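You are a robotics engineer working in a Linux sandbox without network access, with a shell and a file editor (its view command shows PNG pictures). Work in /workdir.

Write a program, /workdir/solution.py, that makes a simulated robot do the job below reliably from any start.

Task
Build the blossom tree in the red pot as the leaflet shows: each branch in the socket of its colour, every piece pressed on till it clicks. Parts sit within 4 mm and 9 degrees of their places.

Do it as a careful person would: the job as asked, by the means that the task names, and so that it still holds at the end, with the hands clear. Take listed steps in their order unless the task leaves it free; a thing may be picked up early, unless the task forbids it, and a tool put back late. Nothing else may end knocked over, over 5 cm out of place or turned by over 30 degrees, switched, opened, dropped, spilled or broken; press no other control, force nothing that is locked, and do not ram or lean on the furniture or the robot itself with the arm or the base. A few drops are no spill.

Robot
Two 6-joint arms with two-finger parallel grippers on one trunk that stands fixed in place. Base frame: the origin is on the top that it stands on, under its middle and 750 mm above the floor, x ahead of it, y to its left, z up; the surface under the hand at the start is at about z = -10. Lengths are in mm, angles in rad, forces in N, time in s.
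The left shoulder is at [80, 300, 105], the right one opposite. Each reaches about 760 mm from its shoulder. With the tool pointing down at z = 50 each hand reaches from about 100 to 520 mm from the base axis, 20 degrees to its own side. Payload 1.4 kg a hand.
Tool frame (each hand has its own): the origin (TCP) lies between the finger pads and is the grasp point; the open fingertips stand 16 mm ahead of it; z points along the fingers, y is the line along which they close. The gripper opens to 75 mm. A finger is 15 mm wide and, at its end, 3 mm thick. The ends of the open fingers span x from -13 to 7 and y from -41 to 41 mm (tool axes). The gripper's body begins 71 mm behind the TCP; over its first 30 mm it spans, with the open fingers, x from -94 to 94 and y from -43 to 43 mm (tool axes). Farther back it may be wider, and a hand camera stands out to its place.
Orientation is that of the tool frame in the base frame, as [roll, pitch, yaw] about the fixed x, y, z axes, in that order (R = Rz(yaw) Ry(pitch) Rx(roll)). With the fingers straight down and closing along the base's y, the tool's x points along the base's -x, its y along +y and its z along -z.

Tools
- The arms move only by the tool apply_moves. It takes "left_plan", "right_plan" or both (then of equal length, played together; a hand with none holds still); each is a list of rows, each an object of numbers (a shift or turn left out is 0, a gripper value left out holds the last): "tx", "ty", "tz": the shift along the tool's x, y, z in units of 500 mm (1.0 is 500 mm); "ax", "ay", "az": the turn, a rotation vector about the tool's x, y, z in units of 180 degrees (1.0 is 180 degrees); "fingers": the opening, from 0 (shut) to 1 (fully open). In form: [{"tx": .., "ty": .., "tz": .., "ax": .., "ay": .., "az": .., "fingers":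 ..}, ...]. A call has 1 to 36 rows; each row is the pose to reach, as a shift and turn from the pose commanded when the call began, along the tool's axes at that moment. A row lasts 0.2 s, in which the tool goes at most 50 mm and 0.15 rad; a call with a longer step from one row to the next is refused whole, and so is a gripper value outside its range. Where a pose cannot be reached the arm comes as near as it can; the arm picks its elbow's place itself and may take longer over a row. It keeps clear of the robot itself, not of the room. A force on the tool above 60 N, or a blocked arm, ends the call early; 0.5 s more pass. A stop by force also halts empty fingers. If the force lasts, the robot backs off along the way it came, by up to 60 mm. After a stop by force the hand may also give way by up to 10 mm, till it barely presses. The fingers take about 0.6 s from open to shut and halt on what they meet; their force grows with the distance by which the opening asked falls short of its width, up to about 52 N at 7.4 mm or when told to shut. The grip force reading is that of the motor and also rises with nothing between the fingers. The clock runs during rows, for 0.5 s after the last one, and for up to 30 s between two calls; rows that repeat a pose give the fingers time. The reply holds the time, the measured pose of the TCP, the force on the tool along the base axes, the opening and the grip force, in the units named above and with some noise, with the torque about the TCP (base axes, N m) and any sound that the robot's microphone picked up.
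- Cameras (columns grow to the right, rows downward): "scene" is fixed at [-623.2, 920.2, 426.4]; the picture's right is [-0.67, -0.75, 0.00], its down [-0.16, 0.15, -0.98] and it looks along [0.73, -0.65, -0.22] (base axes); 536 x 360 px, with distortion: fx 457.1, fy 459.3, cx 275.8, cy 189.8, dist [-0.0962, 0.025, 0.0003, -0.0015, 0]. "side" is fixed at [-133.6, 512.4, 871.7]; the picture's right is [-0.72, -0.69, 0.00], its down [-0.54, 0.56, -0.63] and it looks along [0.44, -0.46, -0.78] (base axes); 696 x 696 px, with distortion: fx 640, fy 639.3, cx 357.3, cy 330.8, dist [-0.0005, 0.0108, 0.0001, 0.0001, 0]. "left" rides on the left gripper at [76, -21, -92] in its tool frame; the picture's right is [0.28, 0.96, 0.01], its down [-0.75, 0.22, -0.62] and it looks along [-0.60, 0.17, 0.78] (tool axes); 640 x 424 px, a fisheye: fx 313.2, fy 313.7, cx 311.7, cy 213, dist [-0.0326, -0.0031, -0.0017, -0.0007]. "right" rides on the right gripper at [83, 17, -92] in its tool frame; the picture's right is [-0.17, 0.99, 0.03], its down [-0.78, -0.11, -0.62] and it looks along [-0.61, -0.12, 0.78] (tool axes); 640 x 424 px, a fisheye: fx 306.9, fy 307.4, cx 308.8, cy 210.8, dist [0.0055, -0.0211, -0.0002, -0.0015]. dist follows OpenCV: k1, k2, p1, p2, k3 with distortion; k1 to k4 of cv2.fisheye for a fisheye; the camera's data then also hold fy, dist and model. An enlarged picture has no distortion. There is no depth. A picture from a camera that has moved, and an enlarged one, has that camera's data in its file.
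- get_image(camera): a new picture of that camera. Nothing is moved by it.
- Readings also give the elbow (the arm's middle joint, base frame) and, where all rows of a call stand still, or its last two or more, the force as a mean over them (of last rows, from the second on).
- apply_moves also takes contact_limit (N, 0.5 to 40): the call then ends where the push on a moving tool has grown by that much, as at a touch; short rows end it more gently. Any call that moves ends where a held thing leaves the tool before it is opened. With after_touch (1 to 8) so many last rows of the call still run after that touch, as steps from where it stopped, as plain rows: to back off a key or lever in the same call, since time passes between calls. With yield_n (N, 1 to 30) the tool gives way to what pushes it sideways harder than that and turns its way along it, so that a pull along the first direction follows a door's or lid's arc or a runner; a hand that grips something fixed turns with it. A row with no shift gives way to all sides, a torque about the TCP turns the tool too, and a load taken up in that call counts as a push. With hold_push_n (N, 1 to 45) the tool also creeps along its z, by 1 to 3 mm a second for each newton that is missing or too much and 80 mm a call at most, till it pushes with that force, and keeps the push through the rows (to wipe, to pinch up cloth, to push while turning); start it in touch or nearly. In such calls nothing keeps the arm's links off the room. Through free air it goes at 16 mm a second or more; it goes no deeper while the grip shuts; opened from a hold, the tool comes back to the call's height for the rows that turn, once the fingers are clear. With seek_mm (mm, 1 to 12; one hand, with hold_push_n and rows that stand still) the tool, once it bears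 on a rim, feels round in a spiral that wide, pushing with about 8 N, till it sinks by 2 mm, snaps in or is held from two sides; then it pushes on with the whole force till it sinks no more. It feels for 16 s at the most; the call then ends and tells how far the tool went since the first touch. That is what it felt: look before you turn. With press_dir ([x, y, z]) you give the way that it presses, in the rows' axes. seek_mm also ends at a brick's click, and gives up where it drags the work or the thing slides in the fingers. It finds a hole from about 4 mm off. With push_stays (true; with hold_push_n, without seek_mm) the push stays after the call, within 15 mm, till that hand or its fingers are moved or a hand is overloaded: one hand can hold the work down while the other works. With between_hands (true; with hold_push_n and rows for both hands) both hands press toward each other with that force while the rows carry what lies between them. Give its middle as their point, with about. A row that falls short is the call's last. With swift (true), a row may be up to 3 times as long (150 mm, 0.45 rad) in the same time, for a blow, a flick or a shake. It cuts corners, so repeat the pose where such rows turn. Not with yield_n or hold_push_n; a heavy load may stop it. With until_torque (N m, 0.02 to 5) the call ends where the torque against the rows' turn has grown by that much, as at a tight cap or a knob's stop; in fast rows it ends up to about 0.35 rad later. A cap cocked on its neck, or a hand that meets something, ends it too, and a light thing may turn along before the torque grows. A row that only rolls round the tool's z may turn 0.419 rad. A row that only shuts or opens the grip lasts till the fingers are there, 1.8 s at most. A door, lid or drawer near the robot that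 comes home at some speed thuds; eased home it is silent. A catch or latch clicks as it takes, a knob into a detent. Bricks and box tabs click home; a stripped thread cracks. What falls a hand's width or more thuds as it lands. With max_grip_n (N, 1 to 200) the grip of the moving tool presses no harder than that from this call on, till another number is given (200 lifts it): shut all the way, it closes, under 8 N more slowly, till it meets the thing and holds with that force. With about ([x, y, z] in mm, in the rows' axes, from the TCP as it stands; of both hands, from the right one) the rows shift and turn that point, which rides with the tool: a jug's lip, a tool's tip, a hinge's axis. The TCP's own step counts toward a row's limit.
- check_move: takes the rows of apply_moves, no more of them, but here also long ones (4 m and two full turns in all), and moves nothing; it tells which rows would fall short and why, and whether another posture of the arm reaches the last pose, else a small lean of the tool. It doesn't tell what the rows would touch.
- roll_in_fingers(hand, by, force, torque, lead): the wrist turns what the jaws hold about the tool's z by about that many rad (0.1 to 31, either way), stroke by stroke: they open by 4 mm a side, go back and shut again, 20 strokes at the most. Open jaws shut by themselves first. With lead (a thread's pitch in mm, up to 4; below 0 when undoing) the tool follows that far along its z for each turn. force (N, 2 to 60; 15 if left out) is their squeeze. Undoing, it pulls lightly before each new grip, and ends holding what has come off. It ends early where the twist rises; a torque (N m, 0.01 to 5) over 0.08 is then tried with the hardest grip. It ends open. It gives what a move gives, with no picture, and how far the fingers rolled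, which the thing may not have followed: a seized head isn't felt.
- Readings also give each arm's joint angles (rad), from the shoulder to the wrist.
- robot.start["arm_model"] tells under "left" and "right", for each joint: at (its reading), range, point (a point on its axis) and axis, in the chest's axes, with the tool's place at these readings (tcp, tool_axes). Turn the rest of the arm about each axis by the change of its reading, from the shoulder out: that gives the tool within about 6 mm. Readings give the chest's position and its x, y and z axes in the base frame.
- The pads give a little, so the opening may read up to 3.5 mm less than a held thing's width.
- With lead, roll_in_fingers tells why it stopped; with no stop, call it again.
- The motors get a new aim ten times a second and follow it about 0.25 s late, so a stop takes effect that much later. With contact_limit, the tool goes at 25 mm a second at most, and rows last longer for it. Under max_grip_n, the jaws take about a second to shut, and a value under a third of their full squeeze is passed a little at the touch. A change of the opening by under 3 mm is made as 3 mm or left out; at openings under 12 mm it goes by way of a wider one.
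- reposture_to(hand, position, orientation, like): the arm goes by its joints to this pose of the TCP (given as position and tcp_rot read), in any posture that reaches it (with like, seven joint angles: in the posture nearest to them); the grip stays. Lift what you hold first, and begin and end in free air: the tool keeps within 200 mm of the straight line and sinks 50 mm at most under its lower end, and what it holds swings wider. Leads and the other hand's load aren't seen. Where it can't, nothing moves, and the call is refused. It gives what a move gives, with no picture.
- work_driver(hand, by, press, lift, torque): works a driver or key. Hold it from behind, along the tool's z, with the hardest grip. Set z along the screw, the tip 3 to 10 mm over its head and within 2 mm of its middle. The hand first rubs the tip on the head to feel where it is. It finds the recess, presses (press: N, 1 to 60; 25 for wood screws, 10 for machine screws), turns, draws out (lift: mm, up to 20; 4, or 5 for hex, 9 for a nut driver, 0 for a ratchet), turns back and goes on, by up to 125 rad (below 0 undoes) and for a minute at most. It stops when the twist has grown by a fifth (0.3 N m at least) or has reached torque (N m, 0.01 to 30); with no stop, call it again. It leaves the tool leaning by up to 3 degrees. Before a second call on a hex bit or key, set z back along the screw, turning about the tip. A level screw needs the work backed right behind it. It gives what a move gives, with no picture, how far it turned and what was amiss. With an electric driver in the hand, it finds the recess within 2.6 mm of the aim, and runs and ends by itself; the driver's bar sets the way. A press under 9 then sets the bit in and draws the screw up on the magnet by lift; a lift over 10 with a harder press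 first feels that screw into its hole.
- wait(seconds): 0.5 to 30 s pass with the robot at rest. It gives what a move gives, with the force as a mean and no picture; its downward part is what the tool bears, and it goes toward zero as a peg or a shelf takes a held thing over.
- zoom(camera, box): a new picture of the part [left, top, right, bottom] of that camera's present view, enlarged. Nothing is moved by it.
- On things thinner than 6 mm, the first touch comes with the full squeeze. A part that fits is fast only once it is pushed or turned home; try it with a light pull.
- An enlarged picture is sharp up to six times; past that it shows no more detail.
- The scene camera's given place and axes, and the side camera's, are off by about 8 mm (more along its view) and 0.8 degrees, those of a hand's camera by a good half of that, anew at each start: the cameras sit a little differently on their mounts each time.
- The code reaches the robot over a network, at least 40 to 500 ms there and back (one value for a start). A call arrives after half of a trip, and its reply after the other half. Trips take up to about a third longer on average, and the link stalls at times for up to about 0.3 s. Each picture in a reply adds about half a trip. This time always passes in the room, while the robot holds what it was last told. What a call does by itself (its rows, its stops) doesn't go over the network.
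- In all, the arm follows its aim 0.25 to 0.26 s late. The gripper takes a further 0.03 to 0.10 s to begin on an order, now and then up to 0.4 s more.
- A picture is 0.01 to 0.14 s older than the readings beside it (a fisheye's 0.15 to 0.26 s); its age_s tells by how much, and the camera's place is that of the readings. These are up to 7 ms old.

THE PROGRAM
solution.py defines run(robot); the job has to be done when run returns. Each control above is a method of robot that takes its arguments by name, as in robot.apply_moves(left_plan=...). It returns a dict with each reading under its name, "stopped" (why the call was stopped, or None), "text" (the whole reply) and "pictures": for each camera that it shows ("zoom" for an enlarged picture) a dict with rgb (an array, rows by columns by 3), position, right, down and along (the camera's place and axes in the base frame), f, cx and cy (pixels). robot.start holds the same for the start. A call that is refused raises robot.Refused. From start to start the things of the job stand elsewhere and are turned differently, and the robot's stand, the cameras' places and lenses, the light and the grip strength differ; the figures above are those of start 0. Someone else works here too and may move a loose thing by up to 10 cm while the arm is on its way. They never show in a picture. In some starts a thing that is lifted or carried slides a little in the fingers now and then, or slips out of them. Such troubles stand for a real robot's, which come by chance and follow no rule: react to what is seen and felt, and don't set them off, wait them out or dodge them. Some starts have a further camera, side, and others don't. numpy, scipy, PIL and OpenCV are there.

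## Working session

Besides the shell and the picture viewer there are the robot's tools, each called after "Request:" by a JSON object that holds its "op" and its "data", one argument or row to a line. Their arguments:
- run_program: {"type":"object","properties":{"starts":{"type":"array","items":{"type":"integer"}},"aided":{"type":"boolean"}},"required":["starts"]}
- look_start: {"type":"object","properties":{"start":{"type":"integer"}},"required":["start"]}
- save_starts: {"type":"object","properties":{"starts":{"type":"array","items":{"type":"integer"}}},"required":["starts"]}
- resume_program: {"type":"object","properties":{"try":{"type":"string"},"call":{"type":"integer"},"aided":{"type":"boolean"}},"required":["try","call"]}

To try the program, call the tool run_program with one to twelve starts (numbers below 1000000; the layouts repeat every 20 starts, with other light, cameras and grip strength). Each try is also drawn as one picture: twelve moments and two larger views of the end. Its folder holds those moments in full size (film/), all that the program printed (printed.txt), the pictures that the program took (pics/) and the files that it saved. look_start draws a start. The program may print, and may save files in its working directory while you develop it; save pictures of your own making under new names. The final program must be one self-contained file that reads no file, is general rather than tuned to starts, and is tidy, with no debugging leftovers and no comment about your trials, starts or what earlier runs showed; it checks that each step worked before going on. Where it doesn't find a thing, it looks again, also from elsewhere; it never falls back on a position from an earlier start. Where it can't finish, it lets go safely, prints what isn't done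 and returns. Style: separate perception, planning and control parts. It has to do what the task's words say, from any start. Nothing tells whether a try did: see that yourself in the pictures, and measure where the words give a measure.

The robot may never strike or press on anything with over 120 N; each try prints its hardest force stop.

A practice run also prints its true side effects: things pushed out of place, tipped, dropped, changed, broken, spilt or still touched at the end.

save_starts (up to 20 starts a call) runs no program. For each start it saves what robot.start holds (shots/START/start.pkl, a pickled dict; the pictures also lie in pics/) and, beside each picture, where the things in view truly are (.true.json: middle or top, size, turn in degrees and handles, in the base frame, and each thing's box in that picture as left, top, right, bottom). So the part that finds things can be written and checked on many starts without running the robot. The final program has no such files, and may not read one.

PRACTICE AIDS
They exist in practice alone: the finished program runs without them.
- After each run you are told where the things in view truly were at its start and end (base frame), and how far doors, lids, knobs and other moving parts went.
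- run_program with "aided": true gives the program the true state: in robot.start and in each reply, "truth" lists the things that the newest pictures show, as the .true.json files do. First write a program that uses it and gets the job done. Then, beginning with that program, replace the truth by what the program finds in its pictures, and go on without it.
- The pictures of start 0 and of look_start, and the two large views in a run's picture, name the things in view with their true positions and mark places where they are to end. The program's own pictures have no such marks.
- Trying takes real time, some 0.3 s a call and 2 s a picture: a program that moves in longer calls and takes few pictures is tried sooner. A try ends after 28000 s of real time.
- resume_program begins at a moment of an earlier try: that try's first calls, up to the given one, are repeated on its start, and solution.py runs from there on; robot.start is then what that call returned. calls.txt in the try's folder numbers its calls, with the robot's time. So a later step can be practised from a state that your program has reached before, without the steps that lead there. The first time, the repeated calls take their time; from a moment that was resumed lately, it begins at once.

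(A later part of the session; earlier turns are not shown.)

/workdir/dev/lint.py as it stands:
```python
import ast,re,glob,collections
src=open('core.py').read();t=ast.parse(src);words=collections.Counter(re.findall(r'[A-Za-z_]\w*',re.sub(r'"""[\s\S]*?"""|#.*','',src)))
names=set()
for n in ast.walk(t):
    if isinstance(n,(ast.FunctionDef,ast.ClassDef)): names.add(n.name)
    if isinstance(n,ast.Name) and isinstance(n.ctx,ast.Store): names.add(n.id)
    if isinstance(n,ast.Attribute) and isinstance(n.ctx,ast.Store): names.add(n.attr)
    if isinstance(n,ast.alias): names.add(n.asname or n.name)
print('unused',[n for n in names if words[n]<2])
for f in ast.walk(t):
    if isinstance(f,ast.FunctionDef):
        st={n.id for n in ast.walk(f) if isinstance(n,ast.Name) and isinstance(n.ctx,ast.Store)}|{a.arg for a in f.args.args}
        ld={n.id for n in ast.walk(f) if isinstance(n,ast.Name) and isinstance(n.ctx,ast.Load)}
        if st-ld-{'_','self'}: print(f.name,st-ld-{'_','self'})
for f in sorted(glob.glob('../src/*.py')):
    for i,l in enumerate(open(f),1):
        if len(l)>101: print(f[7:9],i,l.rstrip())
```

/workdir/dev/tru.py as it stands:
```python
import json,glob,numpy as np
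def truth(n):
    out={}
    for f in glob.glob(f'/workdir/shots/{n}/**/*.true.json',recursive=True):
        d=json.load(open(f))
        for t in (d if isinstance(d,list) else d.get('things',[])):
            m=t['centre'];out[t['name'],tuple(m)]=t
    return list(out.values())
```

```bash
cd /workdir; cat src/70_fitting.py
```

```text
# ======================================================================================
# The job: the parts, how each is handled (Chooser plans it, Fitter does it)
# ======================================================================================

STEADYING_FORCE = 18.0
ALL_ROUND = range(0, 360, 12), range(-50, 51, 10)  # turns of a grip about a limb and along it
FLOWER_CORNERS = {"left": SHOULDERS["left"], "right": SHOULDERS["right"] + [70, -70, 0]}


class Part:
    """A place on the tree, the thing that goes there, and how that is handled.

    Each kind tells: depth, how far the thing sinks onto its seat; lead, from how far on it has
    surely found it; nose, its point that goes first; top, its point to press on; turns, by how many
    degrees it may be turned on its seat; opening, width and squeeze of the fingers; held_forces and
    forces, the pushes to try while it is held and with the fingertips; give and stir for those;
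    reserves, the push that the placing hand should be able to give and the one that it must.  Wood
    also tells its rests: the directions in its axes that point down when it lies on the table, the
    handiest first.
    """

    anchors = ()  # the parts on which the other hand may hold the tree down while this is pressed

    def __init__(self, name, thing, holder, seat):
        self.name, self.thing, self.holder, self.nominal_seat = name, thing, holder, seat
        self.belief, self.placed, self.earlier_clicks = holder.belief, False, np.inf
        self.rest, self.bad_grips, self.bad_presses = None, [], []

    def seat(self):
        if self.holder is None:
            return self.nominal_seat
        return self.holder.pose() @ pose(self.nominal_seat[:3, :3],
                                         self.belief.scale * self.nominal_seat[:3, 3])

    def elsewhere(self, place, rest=None):
        """The task of putting the thing in its rack instead, or on the table in a rest."""
        other = copy(self)
        other.holder, other.nominal_seat, other.rest = None, place, rest
        other.reserves, other.held_forces, other.bad_grips = (1, 1), (1,), []
        return other

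    def best_turn(self, ratings):
        """Of the ratings of grips that differ only by a turn about the seat, the best."""
        return ratings.reshape(len(self.turns), -1).max(0)

    def guesses(self, wide):
        """Poses to look for the thing in; it may have swivelled between the fingers, or tilted."""
        local, middle = self.thing.local, self.thing.shape.centre
        if not wide:
            return local[None]
        if isinstance(self.thing.holder, Arm):
            return swivels(np.arange(-60, 61, 10) * DEG) @ local
        return local @ pose(turn(np.vstack([0 * Z, 18 * DEG * ring(6)])), middle) @ pose(at=-middle)

    def as_placed(self, grips):
        """For some grips, the tool's poses against the seat."""
        return grips if self.rest is None else laid_down(self.thing, self.rest, grips)

    def worth(self, grips):
        """From 0 to 1, how well some grips serve where there is room for them."""
        return 1.0 if self.rest is None else np.exp(-overlean(self.rest, grips) / 0.12)

    def grips_across(self, knots, shares, spins, tilts):
        """Grips across a limb, at some shares of its length, in which the fingers miss the rest."""
        curve, balls = limb_curve(self.belief.scale * np.array(knots)), self.thing.balls()
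        grips = []
        for share in shares:
            (*point, radius), along = curve(share), unit(curve(share, 1)[:3])
            level = unit(along * [1, 1, 0] + 1e-6)
            heading = np.arctan2(level[1], level[0]) / DEG
            tools = fingertips_at((0, 0, 0), (heading, heading + 180), tilts)
            if self.has_fallen():
                tools = pose(towards(level, along, angle_between(level, along))) @ tools
            tools = (pose(about(along, np.array(spins) * DEG), point)[:, None] @ tools
                     @ pose(at=(4.5 if self.has_fallen() else 7) * Z))
            shut = hand_balls(max(2.5 * radius - 1.5, 9), -200 * Z)
            grips += [tool for tool in np.vstack(tools)
                      if ball_gaps(balls, moved_balls(tool, shut)).min() > -0.8]
        return np.reshape(grips, (-1, 4, 4))

    def has_fallen(self):
        return lean_of(self.thing.pose()) > 15 * DEG

    def take_as_seated(self):
        self.thing.holder, self.thing.local = self.holder, inverse(self.holder.pose()) @ self.seat()

    def reshape(self):
        """Gives the thing the shape that it has in its present holder."""

    def summit(self):
        return self.thing.point(self.top)

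    def bearable(self):
        """The push on the seat that does not tip the pot."""
        point = carry(inverse(self.holder.root().pose()), self.seat()[:3, 3]) / self.belief.scale
        return POT_LEAST_WEIGHT / max(norm(point[:2] / POT_FOOT, 4) - 1, 0.01)

    def clicked(self):
        """Whether there was a click since the thing was brought to its seat."""
        return self.belief.clicks > self.earlier_clicks

    def offset(self):
        return inverse(self.seat()) @ self.thing.pose()

    def sits(self):
        offset = self.offset()
        return norm(offset[:3, 3] - Z) < 3.5 and lean_of(offset) < 8 * DEG

    def tool_at(self, height):
        """Where the hand that holds the thing has to be for it to hover over its seat."""
        return self.seat() @ pose(at=height * Z) @ self.as_placed(inverse(self.thing.local))

    def height(self):
        """How far the held thing is above its seat."""
        return carry(self.thing.holder.pose() @ inverse(self.tool_at(0)) - np.eye(4),
                     self.seat()[:3, 3])[2]


class TrunkPart(Part):
    depth, lead, nose, top, turns = TRUNK_PEG, 3.2, -TRUNK_PEG * Z, TRUNK_FORK, (0,)
    opening, width, squeeze, give, stir = 31, 13.0, 200, 10, 0.15
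    reserves, held_forces, forces = (48, 48), (12, 19, 26, 33, 40, 48), (20, 28, 35, 42, 49, 56)
    rests = unit(np.array([[95, 5, -32], [45, 81, -37], [42, -80, -43]]))

    def grips(self):
        """From above across the fork; once it has fallen, from any side at fork or crown."""
        if not self.has_fallen():
            point = self.belief.scale * np.array([-2, -3, 88])
            return fingertips_at(point, (-90, 90), range(0, 41, 8))
        handles = [(TRUNK_STEM, (0.88,))] + [(crown_knots(name), (0.45,)) for name in CROWN_PINS]
        return np.vstack([self.grips_across(*handle, *ALL_ROUND) for handle in handles])

    def worth(self, grips):
        """It is pressed in only by a grip on the fork."""
        if self.holder:
            return norm(carry(grips, PINCH[None])[..., 0, :2], axis=-1) < 13
        return super().worth(grips)


class BranchPart(Part):
    depth, lead, nose, top, turns = BRANCH_PEG, 3.2, -BRANCH_PEG * Z, BRANCH_CUBE_TOP * Z, (0,)
    opening, width, squeeze, give, stir = 17, 9.0, 200, 10, 0.15
    reserves, held_forces, forces = (0, 0), (), (12, 20, 28, 35, 42, 49, 56)
    rests = unit(np.array([[30, -37, -88], [28, -5, -96], [25, 70, -67], [-31, -91, -28]]))

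    HANDLES = {"tip": (0.57, 0.6, 0.63, 0.66, 0.7), "left": (0.35, 0.45, 0.55),
               "right": (0.35, 0.45, 0.55)}  # how far along each limb it may be gripped

    def __init__(self, colour, branch, trunk):
        super().__init__(f"{colour} branch", branch, trunk, SOCKETS[colour])
        self.colour = colour

    def grips(self):
        """Across the limb or a twig: from above; once it has fallen, from any side."""
        handles, angles = self.HANDLES, (range(-36, 37, 9), range(-15, 41, 5))
        if self.has_fallen():
            handles, angles = dict.fromkeys(handles, np.arange(0.36, 0.9, 0.08)), ALL_ROUND
        return np.vstack([self.grips_across(branch_knots(self.colour, name), shares, *angles)
                          for name, shares in handles.items()])


class FlowerPart(Part):
    depth, lead, nose, top, turns = PIN_HEIGHT, 1.6, np.zeros(3), 23 * Z, range(0, 360, 15)
    opening, width, squeeze, give, stir = 42, 25.0, 7, 7, 0.08
    # A harder push with the flower between the fingers can lever it off its pin.
    reserves, held_forces, forces = (20, 9), (4, 6), (9, 13, 17, 20, 24, 28, 32, 36, 40)

    TILTS = np.array([-30, -20, -9, 3, 15, 25, 35])  # of the fingers against the stem
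    STEEP_TILTS = np.array([42, 50, 58, 70, 85, 139, 145, 155])  # for toppled flowers

    def __init__(self, flower, flowers, holder, twig, pin, anchors):
        name = f"{flower.name} on the {holder.name} ({twig})"
        super().__init__(name, flower, holder, pose(at=pin))
        self.choices = [other for other in flowers if other.name == flower.name]
        self.anchors = anchors

    def loose(self):
        return [flower for flower in self.choices if flower.is_loose()]

    def guesses(self, wide):
        """A flower may also have toppled, and its turn about the stem may be unknown."""
        thing, poses, head = self.thing, super().guesses(wide), self.belief.scale * 15 * Z
        if wide and not isinstance(thing.holder, Arm):
            leans = [about(Z, way * DEG) @ about(Y, lean * DEG) for lean in FLOWER_RESTS
                     for way in range(0, 360, 24 if lean % 180 else 360)]
            poses = pose(np.array(leans), carry(thing.local, head)) @ pose(at=-head)
        spins = np.arange(0, 72, 18 if wide else 72 if thing.turn_known else 12) * DEG
        return (poses[:, None] @ upright((0, 0, 0), spins)).reshape(-1, 4, 4)

    def reshape(self):
        thing, ratio = self.thing, 1.0
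        if isinstance(thing.holder, Arm):
            ratio = min(1.0, thing.holder.opening / self.belief.scale / FLOWER_WIDTH)
        thing.shape = flower_shape(thing.name, thing.local[1, :3], ratio)

    def grips(self):
        """Across the head; from below, a little nearer to the stem."""
        head, steep = self.belief.scale * 16 * Z, self.STEEP_TILTS
        tools = fingertips_at(head, self.turns, np.r_[self.TILTS, steep, -steep]) @ pose(at=7 * Z)
        return raised(tools, -4.5 * (tools[:, 2, 2] > 0))

    def worth(self, grips):
        return overlean(-Z, grips) < 2 * DEG if self.holder else super().worth(grips)


class Chooser:
    """Plans with which hand, and how, a part is gripped, placed and pressed."""

    def __init__(self, crew):
        self.crew, self.belief = crew, crew.belief

    def space(self, hand, opening, ignore=()):
        """The room that a hand has once the other one is out of its way."""
        return Space(self.belief, hand.arm, opening, [*self.belief.arms, *ignore], wary=True)

    def rate_picking(self, hand, part, grips=None):
        grips, frame = part.grips() if grips is None else grips, part.thing.pose()
        space, balls = self.space(hand, part.opening), moved_balls(frame, part.thing.balls())
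        under = np.r_[part.thing.centre()[:2], np.min(balls[:, 2] - balls[:, 3])]
        space.boxes.append(box(under - 35, under + [35, 35, 0]))  # whatever the thing lies on
        return rate_tools(space, frame @ grips, part.depth + 6)

    def rate_placing(self, hand, part, grips=None):
        grips = part.grips() if grips is None else grips
        with self.belief.imagining():
            if part.holder:
                part.take_as_seated()
            else:
                part.thing.forget()
            space, tools = self.space(hand, part.opening), part.seat() @ part.as_placed(grips)
            ample, scant = (rate_pressing(space, tools, part.seat()[:3, 3], force)
                            for force in part.reserves)
            weights = np.maximum(ample, 0.2 * scant) * (part.worth(grips) > 0)
            return rate_tools(space, tools, part.depth + 6, weights)

    def best_grip(self, hand, part):
        """The rating of the best grip for both picking and placing, and that grip."""
        grips = part.grips()
        placing = np.tile(part.best_turn(self.rate_placing(hand, part, grips)), len(part.turns))
        ways = norm(hand.arm.joints_for(part.thing.pose() @ grips) - hand.arm.joints(), axis=1)
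        ratings = (self.rate_picking(hand, part, grips) * placing * part.worth(grips)
                   * novelty(grips, part.bad_grips))
        best = np.argmax(ratings * (1 - 0.1 * np.tanh(np.nan_to_num(ways))))
        return ratings[best], grips[best]

    def best_flower(self, hands, part):
        """The rating of the best grip on a loose flower that suits a part, the flower and the hand.

        The left hand reaches few of them, so the right one begins with those at its own foot.
        """
        trial, best = copy(part), (0.0, None, None)
        for hand in hands:
            corner = FLOWER_CORNERS[hand.side]
            for trial.thing in sorted(part.loose(), key=lambda f: norm(f.centre() - corner)):
                rating = self.best_grip(hand, trial)[0]
                best = max(best, (rating, trial.thing, hand), key=first)
                if rating > 0.35:
                    break
        return best

    def bare_places(self, part, radius):
        """Places on the table with room for a part's thing and a hand, the most central first."""
        space, chosen = self.space(self.crew.left, 0, [part.thing]), []
        space.table = -np.inf
        places = flat_grid(((120, 460), (-200, 460)), 20.0).reshape(-1, 3) + self.belief.table * Z
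        places = places[space.gaps(balls_at(places + 20 * Z, radius)) > 0]
        overhead = np.minimum(space.gaps(balls_at(places + 110 * Z, 120)), 0)
        for place in places[np.argsort(norm(places - 250 * X, axis=1) - 5 * overhead)]:
            if all(norm(place - other) > 39 for other in chosen):
                chosen.append(place)
        return chosen

    def flower_stop(self, part):
        """The task of standing a flower where it can well be taken again for a part."""
        hands, carrier, trial = self.crew.hands, self.crew.carrier(part.thing), copy(part)

        def by_tilt(rate, task):
            return np.array([task.best_turn(rate(hand, task)) for hand in hands])

        placing, picking, best = by_tilt(self.rate_placing, part) + 1e-3, 1e-3, (0.0, None)
        for trial.thing in part.loose():
            picking = np.maximum(picking, by_tilt(self.rate_picking, trial))
        for place in self.bare_places(part, 45):
            stop = part.elsewhere(upright(place), -Z)
            there = by_tilt(self.rate_placing, stop)
            arriving, leaving = (np.max(there * need) / np.max(need) for need in (picking, placing))
            rating = min(leaving, self.turn_seat(carrier, stop) if carrier else arriving)
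            best = max(best, (rating, stop), key=first)
            if rating > 0.45:
                break
        return best[1]

    def wood_stop(self, part):
        """The task of putting wood back in its rack, or else of laying it down more handily."""
        thing, best = part.thing, (0.0, None)
        rack, carrier = (thing.taken_from + [thing.pose()])[0], self.crew.carrier(thing)
        places = self.bare_places(part, thing.shape.size / 2)[:12:4]
< truncated lines 298-340 >
...t, the best first: hand, tool pose, anchor and tool pose there."""
        options, point = [], part.summit()
        for hand in self.crew.hands:
            tools, ratings = rate_presses(self.space(hand, 0), point, part.forces[-1])
            near = norm(hand.arm.pose()[:3, 3] - point) < 90
            ratings *= (1 + near) * novelty(tools, part.bad_presses)
            for _ in range(min(3, np.count_nonzero(ratings))):
                tool = tools[ratings.argmax()]
                hold, *steadying = self.steadying(hand, tool, part)
                options.append((hold * ratings.max(), hand, tool, *steadying))
                ratings *= novelty(tools, [tool])
        return [option[1:] for option in sorted(options, key=first, reverse=True)]

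    def steadying(self, hand, tool, part):
        """Where to hold the tree down, if at all, while a hand presses: rating, part, tool pose."""
        best, helper = (min(part.bearable() / 28, 1) ** 6, None, None), self.crew.other(hand)
        joints = hand.arm.joints_for(raised(tool, 10))
        aim = joints + strain(hand.arm, joints, part.summit(), -part.forces[-1] * Z)
        with self.belief.imagining():
            hand.arm.read(hand.arm.reading_for(joints), 0)
            space = self.crew.space(helper, opening=0, wary=True)
        for anchor in part.anchors:
            lever = np.tanh(norm((anchor.summit() - part.summit())[:2]) / 120)
            if lever > 2 * best[0]:
                tools, ratings = rate_presses(space, anchor.summit(), STEADYING_FORCE)
                apart = arms_apart(helper.arm, helper.arm.joints_for(tools), hand.arm, aim)
                ratings *= 0.8 * lever * np.where(apart, 1, 0.3) * novelty(tools, part.bad_presses)
                best = max(best, (ratings.max(), anchor, tools[ratings.argmax()]), key=first)
        return best

    def ease(self, parts):
        """From 0 to 1, how much room there is for the hardest step with some parts."""
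        def placing(hand, part):
            if isinstance(part, FlowerPart):
                return 3 * self.rate_placing(hand, part).max()
            return 18 * self.best_grip(hand, part)[0]

        def pressing(hand, part):
            part.take_as_seated()
            return 10 * rate_presses(self.space(hand, 0), part.summit(), part.forces[-1])[1].max()

        least = 1.0
        with self.belief.imagining():
            for part, rate in product(parts, (placing, pressing)):
                rating = least and rate(self.crew.left, part)
                if rating < least:
                    least = np.clip(rate(self.crew.right, part), rating, least)
        return least


class Fitter:
    """Picks up parts, puts them on their seats and presses them home."""

    def __init__(self, crew, chooser):
        self.crew, self.belief, self.chooser = crew, crew.belief, chooser

    def see(self, hand, part, shift, spin, enough=0.5):
        """Looks at a part's thing, which may have moved a little; tells whether it is there."""
        belief, thing, doubt = self.belief, part.thing, part.thing.doubt()
        part.reshape()
        thing.loosen(shift, spin, thing.holder.pose() if isinstance(thing.holder, Arm) else None)
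        picture = hand.picture(thing.centre(), 1.25 * thing.shape.size + max(20, 4 * doubt))
        before, best, result = belief.snapshot(), 0.0, belief.snapshot()
        for wide, reach in ((False, 8.0), (True, max(14.0, 3 * doubt))):
            belief.restore(before)
            thing.loosen(5.0 * wide, 10 * DEG * wide, pose(at=thing.centre()))
            share = locate(belief, picture, thing, part.guesses(wide), reach)
            mistaken = thing.is_loose() and len(belief.loose_near(thing.centre(), 12)) > 1
            if share > max(enough, best + 0.05, 0.62 * wide) and not mistaken:
                best, result = share, belief.snapshot()
            if best > 0.75:
                break
        belief.restore(result)
        thing.turn_known = best > 0
        return thing.turn_known

    def approach(self, hand, part):
        """Brings the open fingers near a thing, looking at it on the way; gives the grip."""
        crew, thing, hoped = self.crew, part.thing, 0.0
        crew.park(crew.other(hand))
        for share in (1.0, 0.45, 0.45, 0.45):
            rating, grip = self.chooser.best_grip(hand, part)
            if rating <= 0.3 * hoped:
                raise Trouble(f"there is too little room to grip the {thing.name}")
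            hoped, tool = rating, thing.pose() @ grip
            _, way = way_out(crew.space(hand, opening=part.opening), tool, 2.0)
            if share == 1 or rows_needed(hand.arm.pose(), pose(at=way) @ tool) > 0.7:
                crew.reach(hand, pose(at=way) @ tool, opening=part.opening)
            if share < 1:
                hand.line(pose(at=share * way) @ tool)
            if not self.see(hand, part, [0.5, 0.5, 0.2], 0.5 * DEG):
                break
            change = inverse(tool) @ thing.pose() @ grip
            if share < 1 and norm(change[:3, 3]) < 4 and norm(turn_vector(change)) < 4 * DEG:
                return grip
        raise Trouble(f"the {thing.name} is not where it was")

    def pick(self, hand, part):
        thing, arm, part.earlier_clicks = part.thing, hand.arm, np.inf
        grip = self.approach(hand, part)
        thing.taken_from, thing.turn_known = thing.taken_from + [thing.pose()], False
        hand.line(thing.pose() @ grip)
        hand.settle(thing.pose() @ grip, FINGERTIP, 1.2)
        hand.grip(0, part.squeeze)
        if not hand.holds() or abs(arm.opening - self.belief.scale * part.width) > 6:
            raise Trouble(f"the fingers missed the {thing.name}")
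        thing.turn_known = True
        thing.hand_to(arm)
        thing.local = pose(at=-Y * carry(thing.local @ grip, PINCH)) @ thing.local
        hand.line(raised(arm.pose(), part.depth + 8))
        self.see(hand, part, [1.0, 0.4, 1.0], 3 * DEG, enough=0.7)
        if not hand.holds():
            raise Trouble(f"the {thing.name} is not in the hand")

    def watch(self, hands, part):
        """Measures a thing against its seat, allowing for either to have been shifted."""
        belief, thing = self.belief, part.thing
        pot = part.holder and part.holder.root()
        tree = [t for t in belief.things if t.root() is pot and t is not thing]
        part.reshape()
        view = (part.seat()[:3, 3] + thing.centre()) / 2, thing.shape.size + 50
        pictures = [hand.picture(*view) for hand in (hands if tree else hands[:1])]
        before, results = belief.snapshot(), []
        for shift, slide in ((0.3, 0.0), (6.0, 0.0), (6.0, 4.0)):
            belief.restore(before)
            thing.loosen(slide, 2 * slide * DEG, hands[0].arm.pose())
            if tree:
                pot.loosen([shift, shift, 0], [0, 0, 0.7 * shift * DEG])
            shares = [observe(belief, picture, [thing] + tree) for picture in pictures]
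            own, *others = (max(seen.get(t, 0) for seen in shares) for t in [thing] + tree)
            worst = min(own, np.mean(sorted(others)[-2:] or [1]))
            total = sum(sum(seen.values()) for seen in shares)
            results.append((total - 0.1 * len(results), worst, belief.snapshot()))
            if worst > 0.7:
                break
        _, worst, state = max(results, key=first)
        belief.restore(state)
        if worst < FITS and tree:
            raise Trouble(f"the {thing.name} or its seat is not where it should be")

    def bring(self, hand, part):
        """Carries a thing to above its seat."""
        self.chooser.turn_seat(hand, part)
        if part.holder and not self.chooser.can_place(hand, part):
            raise BadGrip(f"the {part.thing.name} cannot be placed as it is held")
        self.crew.park(self.crew.other(hand))
        self.crew.reach(hand, part.tool_at(part.depth + 9), 10.0)
        if part.holder:
            self.post_helper(hand, part)
            part.earlier_clicks = self.belief.clicks

    def post_helper(self, hand, part, anew=False):
        """Brings the other hand's camera to see a seat from the side, past the holding fingers.

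        Posted anew, it takes a view unlike its present one.
        """
        helper, target = self.crew.other(hand), part.seat()[:3, 3] + part.depth * Z
        own, present = (unit(target - h.arm.camera()[:3, 3]) for h in (hand, helper))
        tool = part.tool_at(0)
        seated, rim = hand.arm.joints_for(tool), carry(part.seat(), 4 * ring(4) + 3 * Z)
        past = strain(hand.arm, seated, target, -max(part.held_forces, default=0) * Z)
        aims = np.linspace(seated, seated + past, 4)

        def cost(joints, directions):
            rays = rim[:, None, None] - np.multiply.outer(np.arange(8, 40, 2), directions)
            hidden = in_fingers(carry(inverse(tool), rays), hand.arm.opening).any(1).mean(0)
            return (abs(directions @ own) + 0.8 * hidden
                    + anew * (directions @ present > np.cos(25 * DEG))
                    + 0.15 * norm(joints - helper.arm.joints(), axis=1)
                    - 3 * arms_apart(helper.arm, joints, hand.arm, aims))

        for farthest, spare, aside in ((260, 25, 0.4), (300, 30, 1.0), (360, 70, 1.0)):
            if self.crew.face(helper, target, (140, farthest), cost=cost, spare=spare, aside=aside):
                break

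    def insert(self, hand, part):
        """Feels a hovering thing onto its seat, and presses it on if its grip allows that."""
        thing, depth = part.thing, self.belief.scale * part.depth

        def measure(share):
            thing.loosen(share * np.array([2.5, 0.4, 2.5]) + 0.1,
                         share * np.array([2, 4, 2]) * DEG + 0.005, hand.arm.pose())
            self.watch([hand, self.crew.other(hand)], part)

        measure(1.0)
        for misses, radius in enumerate((1.5, 2.0, 2.5)):
            if misses and part.holder:
                hand.line(part.tool_at(depth + 9))
                self.post_helper(hand, part, anew=True)
                measure(1.0)
            hand.line(part.tool_at(depth + 4))
            measure(0.1)
            nose, seat = carry(thing.local, self.belief.scale * part.nose), part.seat()[:3, 3]
            hand.settle(part.tool_at(depth + 3), nose, 1.0)
            hand.feel_down(part.tool_at(depth + 1.5), part.tool_at(depth - 6), radius, seat)
            if part.height() > depth - part.lead:
                continue
            hand.line(part.tool_at(0.5), 3.0, free=False)
            if part.height() > 4 and part.rest is None:
                wobble = (3 + misses) * DEG
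                hand.feel_down(part.tool_at(part.height()), part.tool_at(0), 0.5, seat, wobble)
            if part.height() < 4 or part.rest is not None:
                if not part.clicked():
                    hand.press(seat, part.held_forces, part.give, part.stir)
                if part.clicked() or not part.holder:
                    return
                part.held_forces = ()
                measure(1.0)
                if part.sits():
                    return
        raise BadGrip(f"the {part.name} does not go on")

    def release(self, hand, part):
        part.thing.hand_to(part.holder)
        if part.holder:
            part.take_as_seated()
        part.reshape()
        part.placed = True
        hand.grip(part.opening)
        self.crew.back_off(hand)
        if part.holder:
            self.check_seated([hand, self.crew.other(hand)], part)
        elif not self.see(hand, part, 2, 6 * DEG, enough=0.62):
            raise Trouble(f"the {part.thing.name} did not stay as it was put")

    def check_seated(self, hands, part):
        part.thing.loosen(1.0, 2 * DEG)
        part.thing.root().loosen([1.5, 1.5, 0], [0, 0, DEG])
        self.watch(hands, part)
        if not part.sits():
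            raise Trouble(f"the {part.name} does not sit right")

    def look_at(self, part, enough=0.5):
        """Looks closely for a thing, from several sides if need be; gives the hand that sees it."""
        place = part.thing.centre()
        for hand in sorted(self.crew.hands, key=lambda hand: norm(place - SHOULDERS[hand.side])):
            self.crew.park(self.crew.other(hand))
            if (self.crew.face(hand, place, (140, 260), aside=0.8)
                    and self.see(hand, part, 2, 5 * DEG, enough)):
                return hand
        return None

    def is_seated(self, part):
        hand = self.look_at(part)
        if hand:
            self.watch([hand], part)
        return bool(hand) and part.sits()

    def choose_press(self, part):
        """Clears the way for the hand that is to press on a part; gives the forces and the way."""
        crew = self.crew
        for hand, tool, anchor, helper_tool in self.chooser.presses(part):
            for mover in crew.hands if anchor else [crew.other(hand)]:
                crew.park(mover)
            joints = hand.arm.joints_for(tool)
            per_newton = strain(hand.arm, joints, part.summit(), -Z)
            forces = list(part.forces)
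            while forces[-1] >= part.forces[-1] / 2:
                if hand.can_aim_at(joints + forces[-1] * per_newton):
                    return forces, hand, tool, anchor, helper_tool
                forces.pop()
        raise Trouble(f"there is no room to press on the {part.name}")

    @contextmanager
    def touching(self, hand, part, stance):
        """Keeps the shut fingers of a hand on a part meanwhile, in a pose against its top."""
        def tool(height):
            return pose(at=part.summit() + height * Z) @ stance

        _, way = way_out(self.crew.space(hand, opening=0), tool(8))
        self.crew.reach(hand, pose(at=way) @ tool(8), 10.0, opening=0)
        hand.line(tool(8))
        self.watch([hand], part)
        hand.settle(tool(3), FINGERTIP)
        hand.line(tool(-0.5), 2.0, free=False)
        yield
        hand.line(tool(8), free=False)
        self.crew.back_off(hand)

    def push_home(self, part):
        """Presses a thing on with the fingertips; the other hand keeps the tree from tipping."""
        forces, hand, tool, anchor, helper_tool = self.choose_press(part)
        helper, stance = self.crew.other(hand), pose(at=-part.summit()) @ tool
        part.bad_presses.append(tool)
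        with ExitStack() as stack:
            if anchor:
                part.bad_presses.append(helper_tool)
                helper_stance = pose(at=-anchor.summit()) @ helper_tool
                stack.enter_context(self.touching(helper, anchor, helper_stance))
                stack.enter_context(helper.bearing_on(anchor.summit(), STEADYING_FORCE))
            with self.touching(hand, part, stance):
                if not part.clicked():
                    hand.press(part.summit(), forces, part.give, part.stir)
        self.check_seated([hand], part)
        if not part.clicked():
            raise Trouble(f"the {part.name} did not click")
```

```bash
cd /workdir; cat src/80_run.py; cat dev/build.py; cat dev/mock_all.txt
```

```text
# ======================================================================================
# The job: the leaflet's steps
# ======================================================================================

# The leaflet's order, and what goes on each twig.
BRANCH_ORDER = ("blue", "red", "green", "white")
FLOWER_ORDER = ("red", "blue", "white", "green")
TWIG_FLOWERS = {"right": "sprig", "left": "blossom", "tip": "blossom"}
ATTEMPTS, REGRIPS = 7, 4


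class Builder:
    """Works through the leaflet, and sorts things out when a step goes wrong."""

    def __init__(self, robot):
        self.crew = Crew(robot)
        self.survey, self.chooser = Survey(self.crew), Chooser(self.crew)
        self.belief, self.fitter = self.crew.belief, Fitter(self.crew, self.chooser)
        self.pot, self.first_yaw, self.flowers, self.todo = None, 0.0, [], []

    def take_stock(self):
        self.pot, trunk, branches = self.survey.find_wood()
        self.first_yaw = yaw_of(self.pot.pose())
        limbs = [BranchPart(colour, branches[colour], trunk) for colour in BRANCH_ORDER]
        pins = [(kind, branches[colour], twig, branch_pin(colour, twig), limbs)
                for colour in FLOWER_ORDER for twig, kind in TWIG_FLOWERS.items()]
        pins += [("blossom", trunk, twig, CROWN_PINS[twig], []) for twig in ("right", "left")]
        self.flowers = [Thing(self.belief, kind, flower_shape(kind)) for kind, *_ in pins]
        self.todo = [TrunkPart("trunk", trunk, self.pot, np.eye(4)), *limbs]
        self.todo += [FlowerPart(flower, self.flowers, *pin[1:])
                      for flower, pin in zip(self.flowers, pins)]
        self.find_flowers(self.flowers)

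    def find_flowers(self, flowers):
        """Finds some flowers, with a close look at each stray one, which may have toppled."""
        task = copy(self.todo[-1])
        for task.thing in self.survey.find_flowers(flowers):
            self.fitter.look_at(task)

    def turn_tree(self, hand):
        """Turns the pot a little by the trunk, if the work would else be too cramped."""
        pot, options = self.pot, []
        space = self.crew.space(hand, ignore=[pot, *self.belief.arms])
        for angle in np.array([0, -12, -22, 12, 22]) * DEG:
            steps = np.linspace(0, self.first_yaw + angle - yaw_of(pot.pose()), 13)
            spins = pot.pose() @ upright((0, 0, 0), steps) @ inverse(pot.pose())
            if space.clearance(hand.arm.joints_for(spins @ hand.arm.pose())).min() > 3:
                with self.belief.imagining():
                    pot.local = spins[-1] @ pot.local
                    self.todo[0].take_as_seated()
                    options.append((self.chooser.ease(self.todo[1:]) - abs(angle), angle, spins))
                if options[-1][0] + abs(angle) > 0.99:
                    break
        _, angle, spins = max(options, key=first, default=(0, 0, None))
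        if angle:
            self.crew.park(self.crew.other(hand))
            pot.hand_to(hand.arm)
            try:
                hand.creep(spins @ hand.arm.pose(), free=False)
                hand.line(hand.arm.pose(), free=False)
            finally:
                pot.stand(upright(pot.pose()[:3, 3], yaw_of(pot.pose())), POT_HEIGHT, 1.5, 2 * DEG)

    def move_neighbour(self, part):
        """Takes away the flower that hems in those for a part the most."""
        pairs = [(norm(other.centre() - flower.centre()), other) for flower in part.loose()
                 for other in self.flowers if other.is_loose() and other not in part.choices]
        distance, neighbour = min(pairs, key=first, default=(np.inf, None))
        if distance < 60:
            task = copy(part)
            task.thing, task.choices = neighbour, [neighbour]
            self.mount(self.chooser.stop(task))

    def choose_flower(self, part):
        """Settles which flower a part gets; gives the hand for it.

        A flower that this hand cannot take well is first stood on a free place of the table.
        """
        part.thing = next(flower for flower in part.choices if flower.holder is None)
        hands, enough = self.crew.hands, 0.0
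        if part.holder:
            left, right = (self.chooser.rate_placing(hand, part).max() for hand in hands)
            hands, enough = [hands[int(right > min(left, 0.45))]], 0.2 * max(left, right)
        for regrips_left in range(REGRIPS if part.holder else 0, -1, -1):
            rating, flower, hand = self.chooser.best_flower(hands, part)
            if rating > enough or not part.loose() or not regrips_left:
                break
            stop = self.chooser.stop(part)
            if self.chooser.best_flower(self.crew.hands, stop)[0]:
                self.mount(stop)
                hands, enough = self.crew.hands, enough / 4
            else:
                self.move_neighbour(part)
        if flower is None:
            part.thing.turn_known = False
            raise Trouble(f"no {part.thing.name} can be gripped")
        part.thing = flower
        return hand

    def choose_hand(self, part):
        """Gives the hand for a part's wood, which is first righted if it has fallen awkwardly."""
        thing = part.thing
        for regrips_left in range(REGRIPS if part.holder else 0, -1, -1):
            left, right = (self.chooser.best_grip(hand, part)[0] for hand in self.crew.hands)
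            racked = all(norm(thing.pose() - rack) < 8 for rack in thing.taken_from[:1])
            if max(left, right) > (0 if racked else 0.015) or not regrips_left:
                return self.crew.hands[int(right > 2 * left)]
            self.mount(self.chooser.stop(part))

    def fetch(self, part):
        """Gets a part's thing into a hand that can place it."""
        hand = self.choose_flower(part) if isinstance(part, FlowerPart) else self.choose_hand(part)
        self.fitter.pick(hand, part)
        return hand

    def advance(self, part):
        """Does what is left to do for a part."""
        if not part.placed:
            hand = self.crew.carrier(part.thing) or self.fetch(part)
            if not part.clicked():
                self.fitter.bring(hand, part)
                self.fitter.insert(hand, part)
            if part.clicked() and part.holder is self.pot:
                self.turn_tree(hand)
            self.fitter.release(hand, part)
        if part.holder and not part.clicked():
            self.fitter.push_home(part)

    def put_back(self, part):
        self.advance(self.chooser.stop(part))

    def free_hands(self, part):
        """Gets both hands into free air; gives the one that still holds a part's thing."""
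        carrier = self.crew.carrier(part.thing)
        if carrier and carrier.holds():
            carrier.line(raised(carrier.arm.pose(), part.depth + 5))
        elif carrier:
            part.thing.put(None, part.thing.taken_from[-1], [3] * 3 + [3 * DEG] * 3)
            part.reshape()
            carrier, part.thing.turn_known = None, False
        for hand in self.crew.hands:
            if hand is not carrier and 3 < hand.arm.opening < part.opening - 3:
                hand.grip(part.opening)
            self.crew.back_off(hand)
        return carrier

    def recover(self, part, trouble):
        """Finds out afresh how things stand after a step went wrong."""
        if part.clicked() and not part.placed:
            return
        crew, thing, carrier = self.crew, part.thing, self.free_hands(part)
        if carrier and (isinstance(trouble, BadGrip)
                        or not self.fitter.see(carrier, part, 2, 5 * DEG)):
            part.bad_grips.append(inverse(thing.local))
            self.put_back(part)
        if part.holder and (carrier or part.placed):
            self.survey.find_tree(self.pot, crew.other(carrier))
        if part.holder and part.placed and not part.clicked() and not self.fitter.is_seated(part):
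            part.placed = False
            thing.hand_to(None)
        if thing.holder is None and not thing.turn_known:
            if thing in self.flowers:
                self.survey.missed_at.append(thing.centre())
                self.find_flowers([flower for flower in self.flowers
                                   if not (flower.holder or flower.turn_known)])
            elif not self.fitter.look_at(part, enough=0.7):
                self.survey.find_fallen(thing)

    def mount(self, part):
        trouble = None
        for _ in range(ATTEMPTS):
            try:
                if trouble:
                    self.recover(part, trouble)
                return self.advance(part)
            except Trouble as error:
                print(f"{part.name}: {error}")
                trouble = error
        raise Trouble(f"the {part.name} could not be fitted")

    def build(self):
        while self.todo:
            self.mount(self.todo[0])
            self.todo.pop(0)

    def leave(self):
        """Puts down what is still held and takes both hands clear."""
        for part in self.todo[:1]:
            with suppress(Trouble):
                if self.free_hands(part):
                    self.put_back(part)
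        for step in (self.crew.let_go, self.crew.back_off, self.crew.park):
            for hand in self.crew.hands:
                with suppress(Trouble):
                    step(hand)


def run(robot):
    builder = Builder(robot)
    try:
        builder.take_stock()
        builder.build()
    except Exception as trouble:
        print(f"Stopped: {trouble}.")
        print("Not done:", ", ".join(part.name for part in builder.todo) or "the whole tree")
    builder.leave()
import sys,glob
src='\n\n'.join(open(f).read() for f in sorted(glob.glob('/workdir/src/*.py')))
open('/workdir/dev/core.py','w').write(src)
if len(sys.argv)>1:
    if sys.argv[1]=='final': open('/workdir/solution.py','w').write(src)
    else: open('/workdir/solution.py','w').write("import sys; sys.path.insert(0,'/workdir/dev')\n"+open(sys.argv[1]).read())
20 turn0 lllllrrrrrrrrrrrlrr 158s robot 954s
21 turn0 lllllrrrrrrrrrrrlrr 134s robot 930s
22 turn-12 lllllrrrlrlrrrrrlrr 227s robot 955s
23 turn0 lllllrrrlrrrrrrrlrr 130s robot 937s
24 turn0 lllllrrrrrrrrrrrrrr 172s robot 924s
```

```bash
cd /workdir/dev; pkill -f "python3.13 mock.py"; sleep 1; python3 build.py; python3 lint.py | tail -20; timeout 570 python3 mock.py 31 37 2>&1 | tail -8 | cut -c1-220
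```

```text
unused []
31 turn0 l>[ 220. -160.]*28rlllrrrlr>[ 220. -100.]>[ 220. -100.]>[ 220. -100.]>[ 220. -100.][blossom on the blue branch (tip): no blossom can be gripped @fetch]FAIL 216s robot 704s
37 turn-22 lllllrrrlllrrrrllrr 214s robot 930s
```

```bash
cd /workdir/dev; cat mock.py; sed -n 296,345p ../src/70_fitting.py; ls -t *.txt | head
```

```text
from dbg import *
from tru import truth
import sys,io,contextlib,traceback
def job(n):
    st=world(n);crew=st['crew'];B=crew.belief;rng=np.random.default_rng(n);ev=[];t0=time.time();rows=[0]
    B.things=[t for t in B.things if t.name not in PETALS];B.pegs=np.zeros((0,3))
    for t in B.things: t.taken_from=[];t.turn_known=False
    def send(s,aims,opening,options):
        s.aim=aims[-1];op=s.arm.opening;rows[0]+=len(aims)+4
        if opening is not None: op=opening if opening or 'max_grip_n' not in options else b.todo[0].width
        s.arm.read(s.aim-s.bias-s.drag*s.friction,op)
    Hand.holds=lambda s:True;Hand.send=send;Hand.picture=lambda *a:None;Hand.can_aim_at=lambda *a:True;Hand.press=lambda s,p,f,*a:setattr(B,"clicks",B.clicks+(bool(f) and f[0]>1 and not (os.environ.get("HARD") and f[0]==4)));B.clicks=0
    core.observe=lambda B,p,o:{x:.9 for x in o}
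    def loc(B,p,t,g,*a,**k): t.move_to(g[rng.integers(min(6,len(g)))]);return .9
    core.locate=loc
    class C(Crew):
        def __new__(c,r): return crew
    core.Crew=C;b=Builder(None);core.Crew=Crew
    b.survey.find_wood=lambda:(st['pot'],st['trunk'],st['br'])
    T=truth(n-20);P=[np.array(t['centre']) for t in T if t['name'].split()[-1] in PETALS]
    from scipy.spatial import Delaunay
    lo,hi=np.min(P,0)-12,np.max(P,0)+12
    for k in range(100000):
        if len(P)==14: break
        p=rng.uniform(lo,hi)
        if norm((P-p)[:,:2],axis=1).min()>46 and norm(p[:2]-[60,-300])>115: P.append(p)
    def ff(fl):
        for f,i in zip(fl,rng.permutation(14)): f.stand(upright(P[i]),BOARD_HEIGHT)
        B.pegs=np.array([f.pose()[:3,3] for f in fl])
        if os.environ.get('TOP'):
            f=fl[rng.integers(14)];f.local=raised(f.local@pose(about(Z,rng.uniform(0,7))@about(Y,int(os.environ['TOP'])*DEG)),{56:3.7,180:22}[int(os.environ['TOP'])]);f.turn_known=True
    b.survey.find_flowers=lambda f:ff(f) or []
    fc=crew.face
    def face(*a,**k):
        r=fc(*a,**k)
        if not r:
            ev.append('')
            if 0:
                h,t,d=a;sp=crew.space(h);V=lambda d,**k:len(list(__import__('itertools').islice(viewpoints(sp,t,d,14,rng,**k),50)))
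                ev.append(f'({V(d)},{V(d,spare=130)},{V((280,380))},{V((280,380),spare=130)})')
        return r
    crew.face=face
    pp=core.plan_path;from collections import Counter;cnt=Counter()
    def plan_path(sp,a,b,gap,*r):
        p=pp(sp,a,b,gap,*r)
        if p: cnt[gap,len(p)>2]+=1
        return p
    core.plan_path=plan_path
    sd=b.fitter.choose_press
    def choose_press(p):
        R=sd(p);r=R[1:]
        if p.anchors: ev.append(f'({r[0].side[0]}{r[2].name[0].upper() if r[2] else "-"}{min(9,b.chooser.steadying(r[0],r[1],p)[0]*10):.0f})')
        return R
    b.fitter.choose_press=choose_press
    bf=b.chooser.best_flower
    def best_flower(h,p):
        r=bf(h,p)
        if os.environ.get('V') and (r[0]<.2 or not p.holder): ev.append(f'<{len(h)}{"s" if not p.holder else ""} {r[0]:.2g}>')
        return r
    b.chooser.best_flower=best_flower
    pk=b.fitter.pick
    def pick(h,p): ev.append(f'*{lean_of(p.thing.pose())/DEG:.0f}'*int(lean_of(p.thing.pose())>.05));ev.append(h.side[0] if p.holder else f'>{p.seat()[:2,3]}');pk(h,p)
    b.fitter.pick=pick
    def mount(p):
        try: b.advance(p)
        except Trouble as t: ev.append(f'[{p.name}: {t} @{traceback.extract_tb(t.__traceback__)[-2].name}]');raise
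    b.mount=mount
    y0=yaw_of(st['pot'].pose())
    try: b.take_stock();b.build();b.leave()
    except Trouble as t: ev.append('FAIL');pickle.dump((B,b.todo[0],[h.arm for h in crew.hands]),open(f'/tmp/mock{n}.pkl','wb'))
    return f'{n} turn{(yaw_of(st["pot"].pose())-y0)/DEG:.0f} '+''.join(ev)+f' {time.time()-t0:.0f}s robot {rows[0]*.2:.0f}s'
if __name__=='__main__':
    from multiprocessing import Pool
    for s in Pool(2,maxtasksperchild=1).imap(job,[int(a) for a in sys.argv[1:]] or range(20,40)): print(s,flush=True)
        rack, carrier = (thing.taken_from + [thing.pose()])[0], self.crew.carrier(thing)
        places = self.bare_places(part, thing.shape.size / 2)[:12:4]
        stops = [part.elsewhere(place) for place in thing.taken_from[:1]]
        yaws = yaw_of(rack) + np.array([0, 45, -45, 90, -90, 135, -135, 180]) * DEG
        stops += [part.elsewhere(upright(place, yaw), rest)
                  for rest in part.rests for yaw in yaws for place in places]
        for hand in [carrier] if carrier else self.crew.hands:
            grips = inverse(thing.local)[None] if carrier else part.elsewhere(rack).grips()
            picking = np.ones(1) if carrier else self.rate_picking(hand, part, grips)
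            grips, picking = grips[picking > 0], picking[picking > 0]
            for stop in stops if len(grips) else ():
                rating = np.max(picking * self.rate_placing(hand, stop, grips) * stop.worth(grips))
                best = max(best, (rating, stop), key=first)
                if rating > 0.05:
                    return stop
        return best[1]

    def stop(self, part):
        """The task of setting a part's thing down, so that it can be gripped anew."""
        stop = self.flower_stop(part) if isinstance(part, FlowerPart) else self.wood_stop(part)
        if stop is None:
            raise Trouble(f"there is no way to set the {part.thing.name} down anew")
        return stop

    def turn_seat(self, hand, part):
        """Turns a round part's seat to suit the hand that holds its thing; gives the rating."""
        turned = upright((0, 0, 0), np.array(part.turns) * DEG)
        grips = turned @ inverse(part.thing.local)
        bends = norm(hand.arm.joints_for(part.seat() @ grips)[:, 4:], axis=1)
        ratings = self.rate_placing(hand, part, grips) * (1 - 0.1 * np.nan_to_num(bends))
        part.nominal_seat = part.nominal_seat @ turned[ratings.argmax()]
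        return ratings.max()

    def can_place(self, hand, part):
        """Whether a thing can be brought onto its seat as it is held.

        The more grips have proved bad, the more of a brush against the tree is put up with.
        """
        space = self.crew.space(hand, ignore=[part.thing, *self.belief.arms])
        joints = hand.arm.joints_for(np.array([part.tool_at(0), part.tool_at(part.depth + 9)]))
        return (part.worth(inverse(part.thing.local))
                and all(space.clearance(joints) > [-2.5 * len(part.bad_grips), 0]))

    def presses(self, part):
        """Ways to press on a part, the best first: hand, tool pose, anchor and tool pose there."""
        options, point = [], part.summit()
        for hand in self.crew.hands:
            tools, ratings = rate_presses(self.space(hand, 0), point, part.forces[-1])
            near = norm(hand.arm.pose()[:3, 3] - point) < 90
            ratings *= (1 + near) * novelty(tools, part.bad_presses)
mock_all.txt
mock_hard.txt
```

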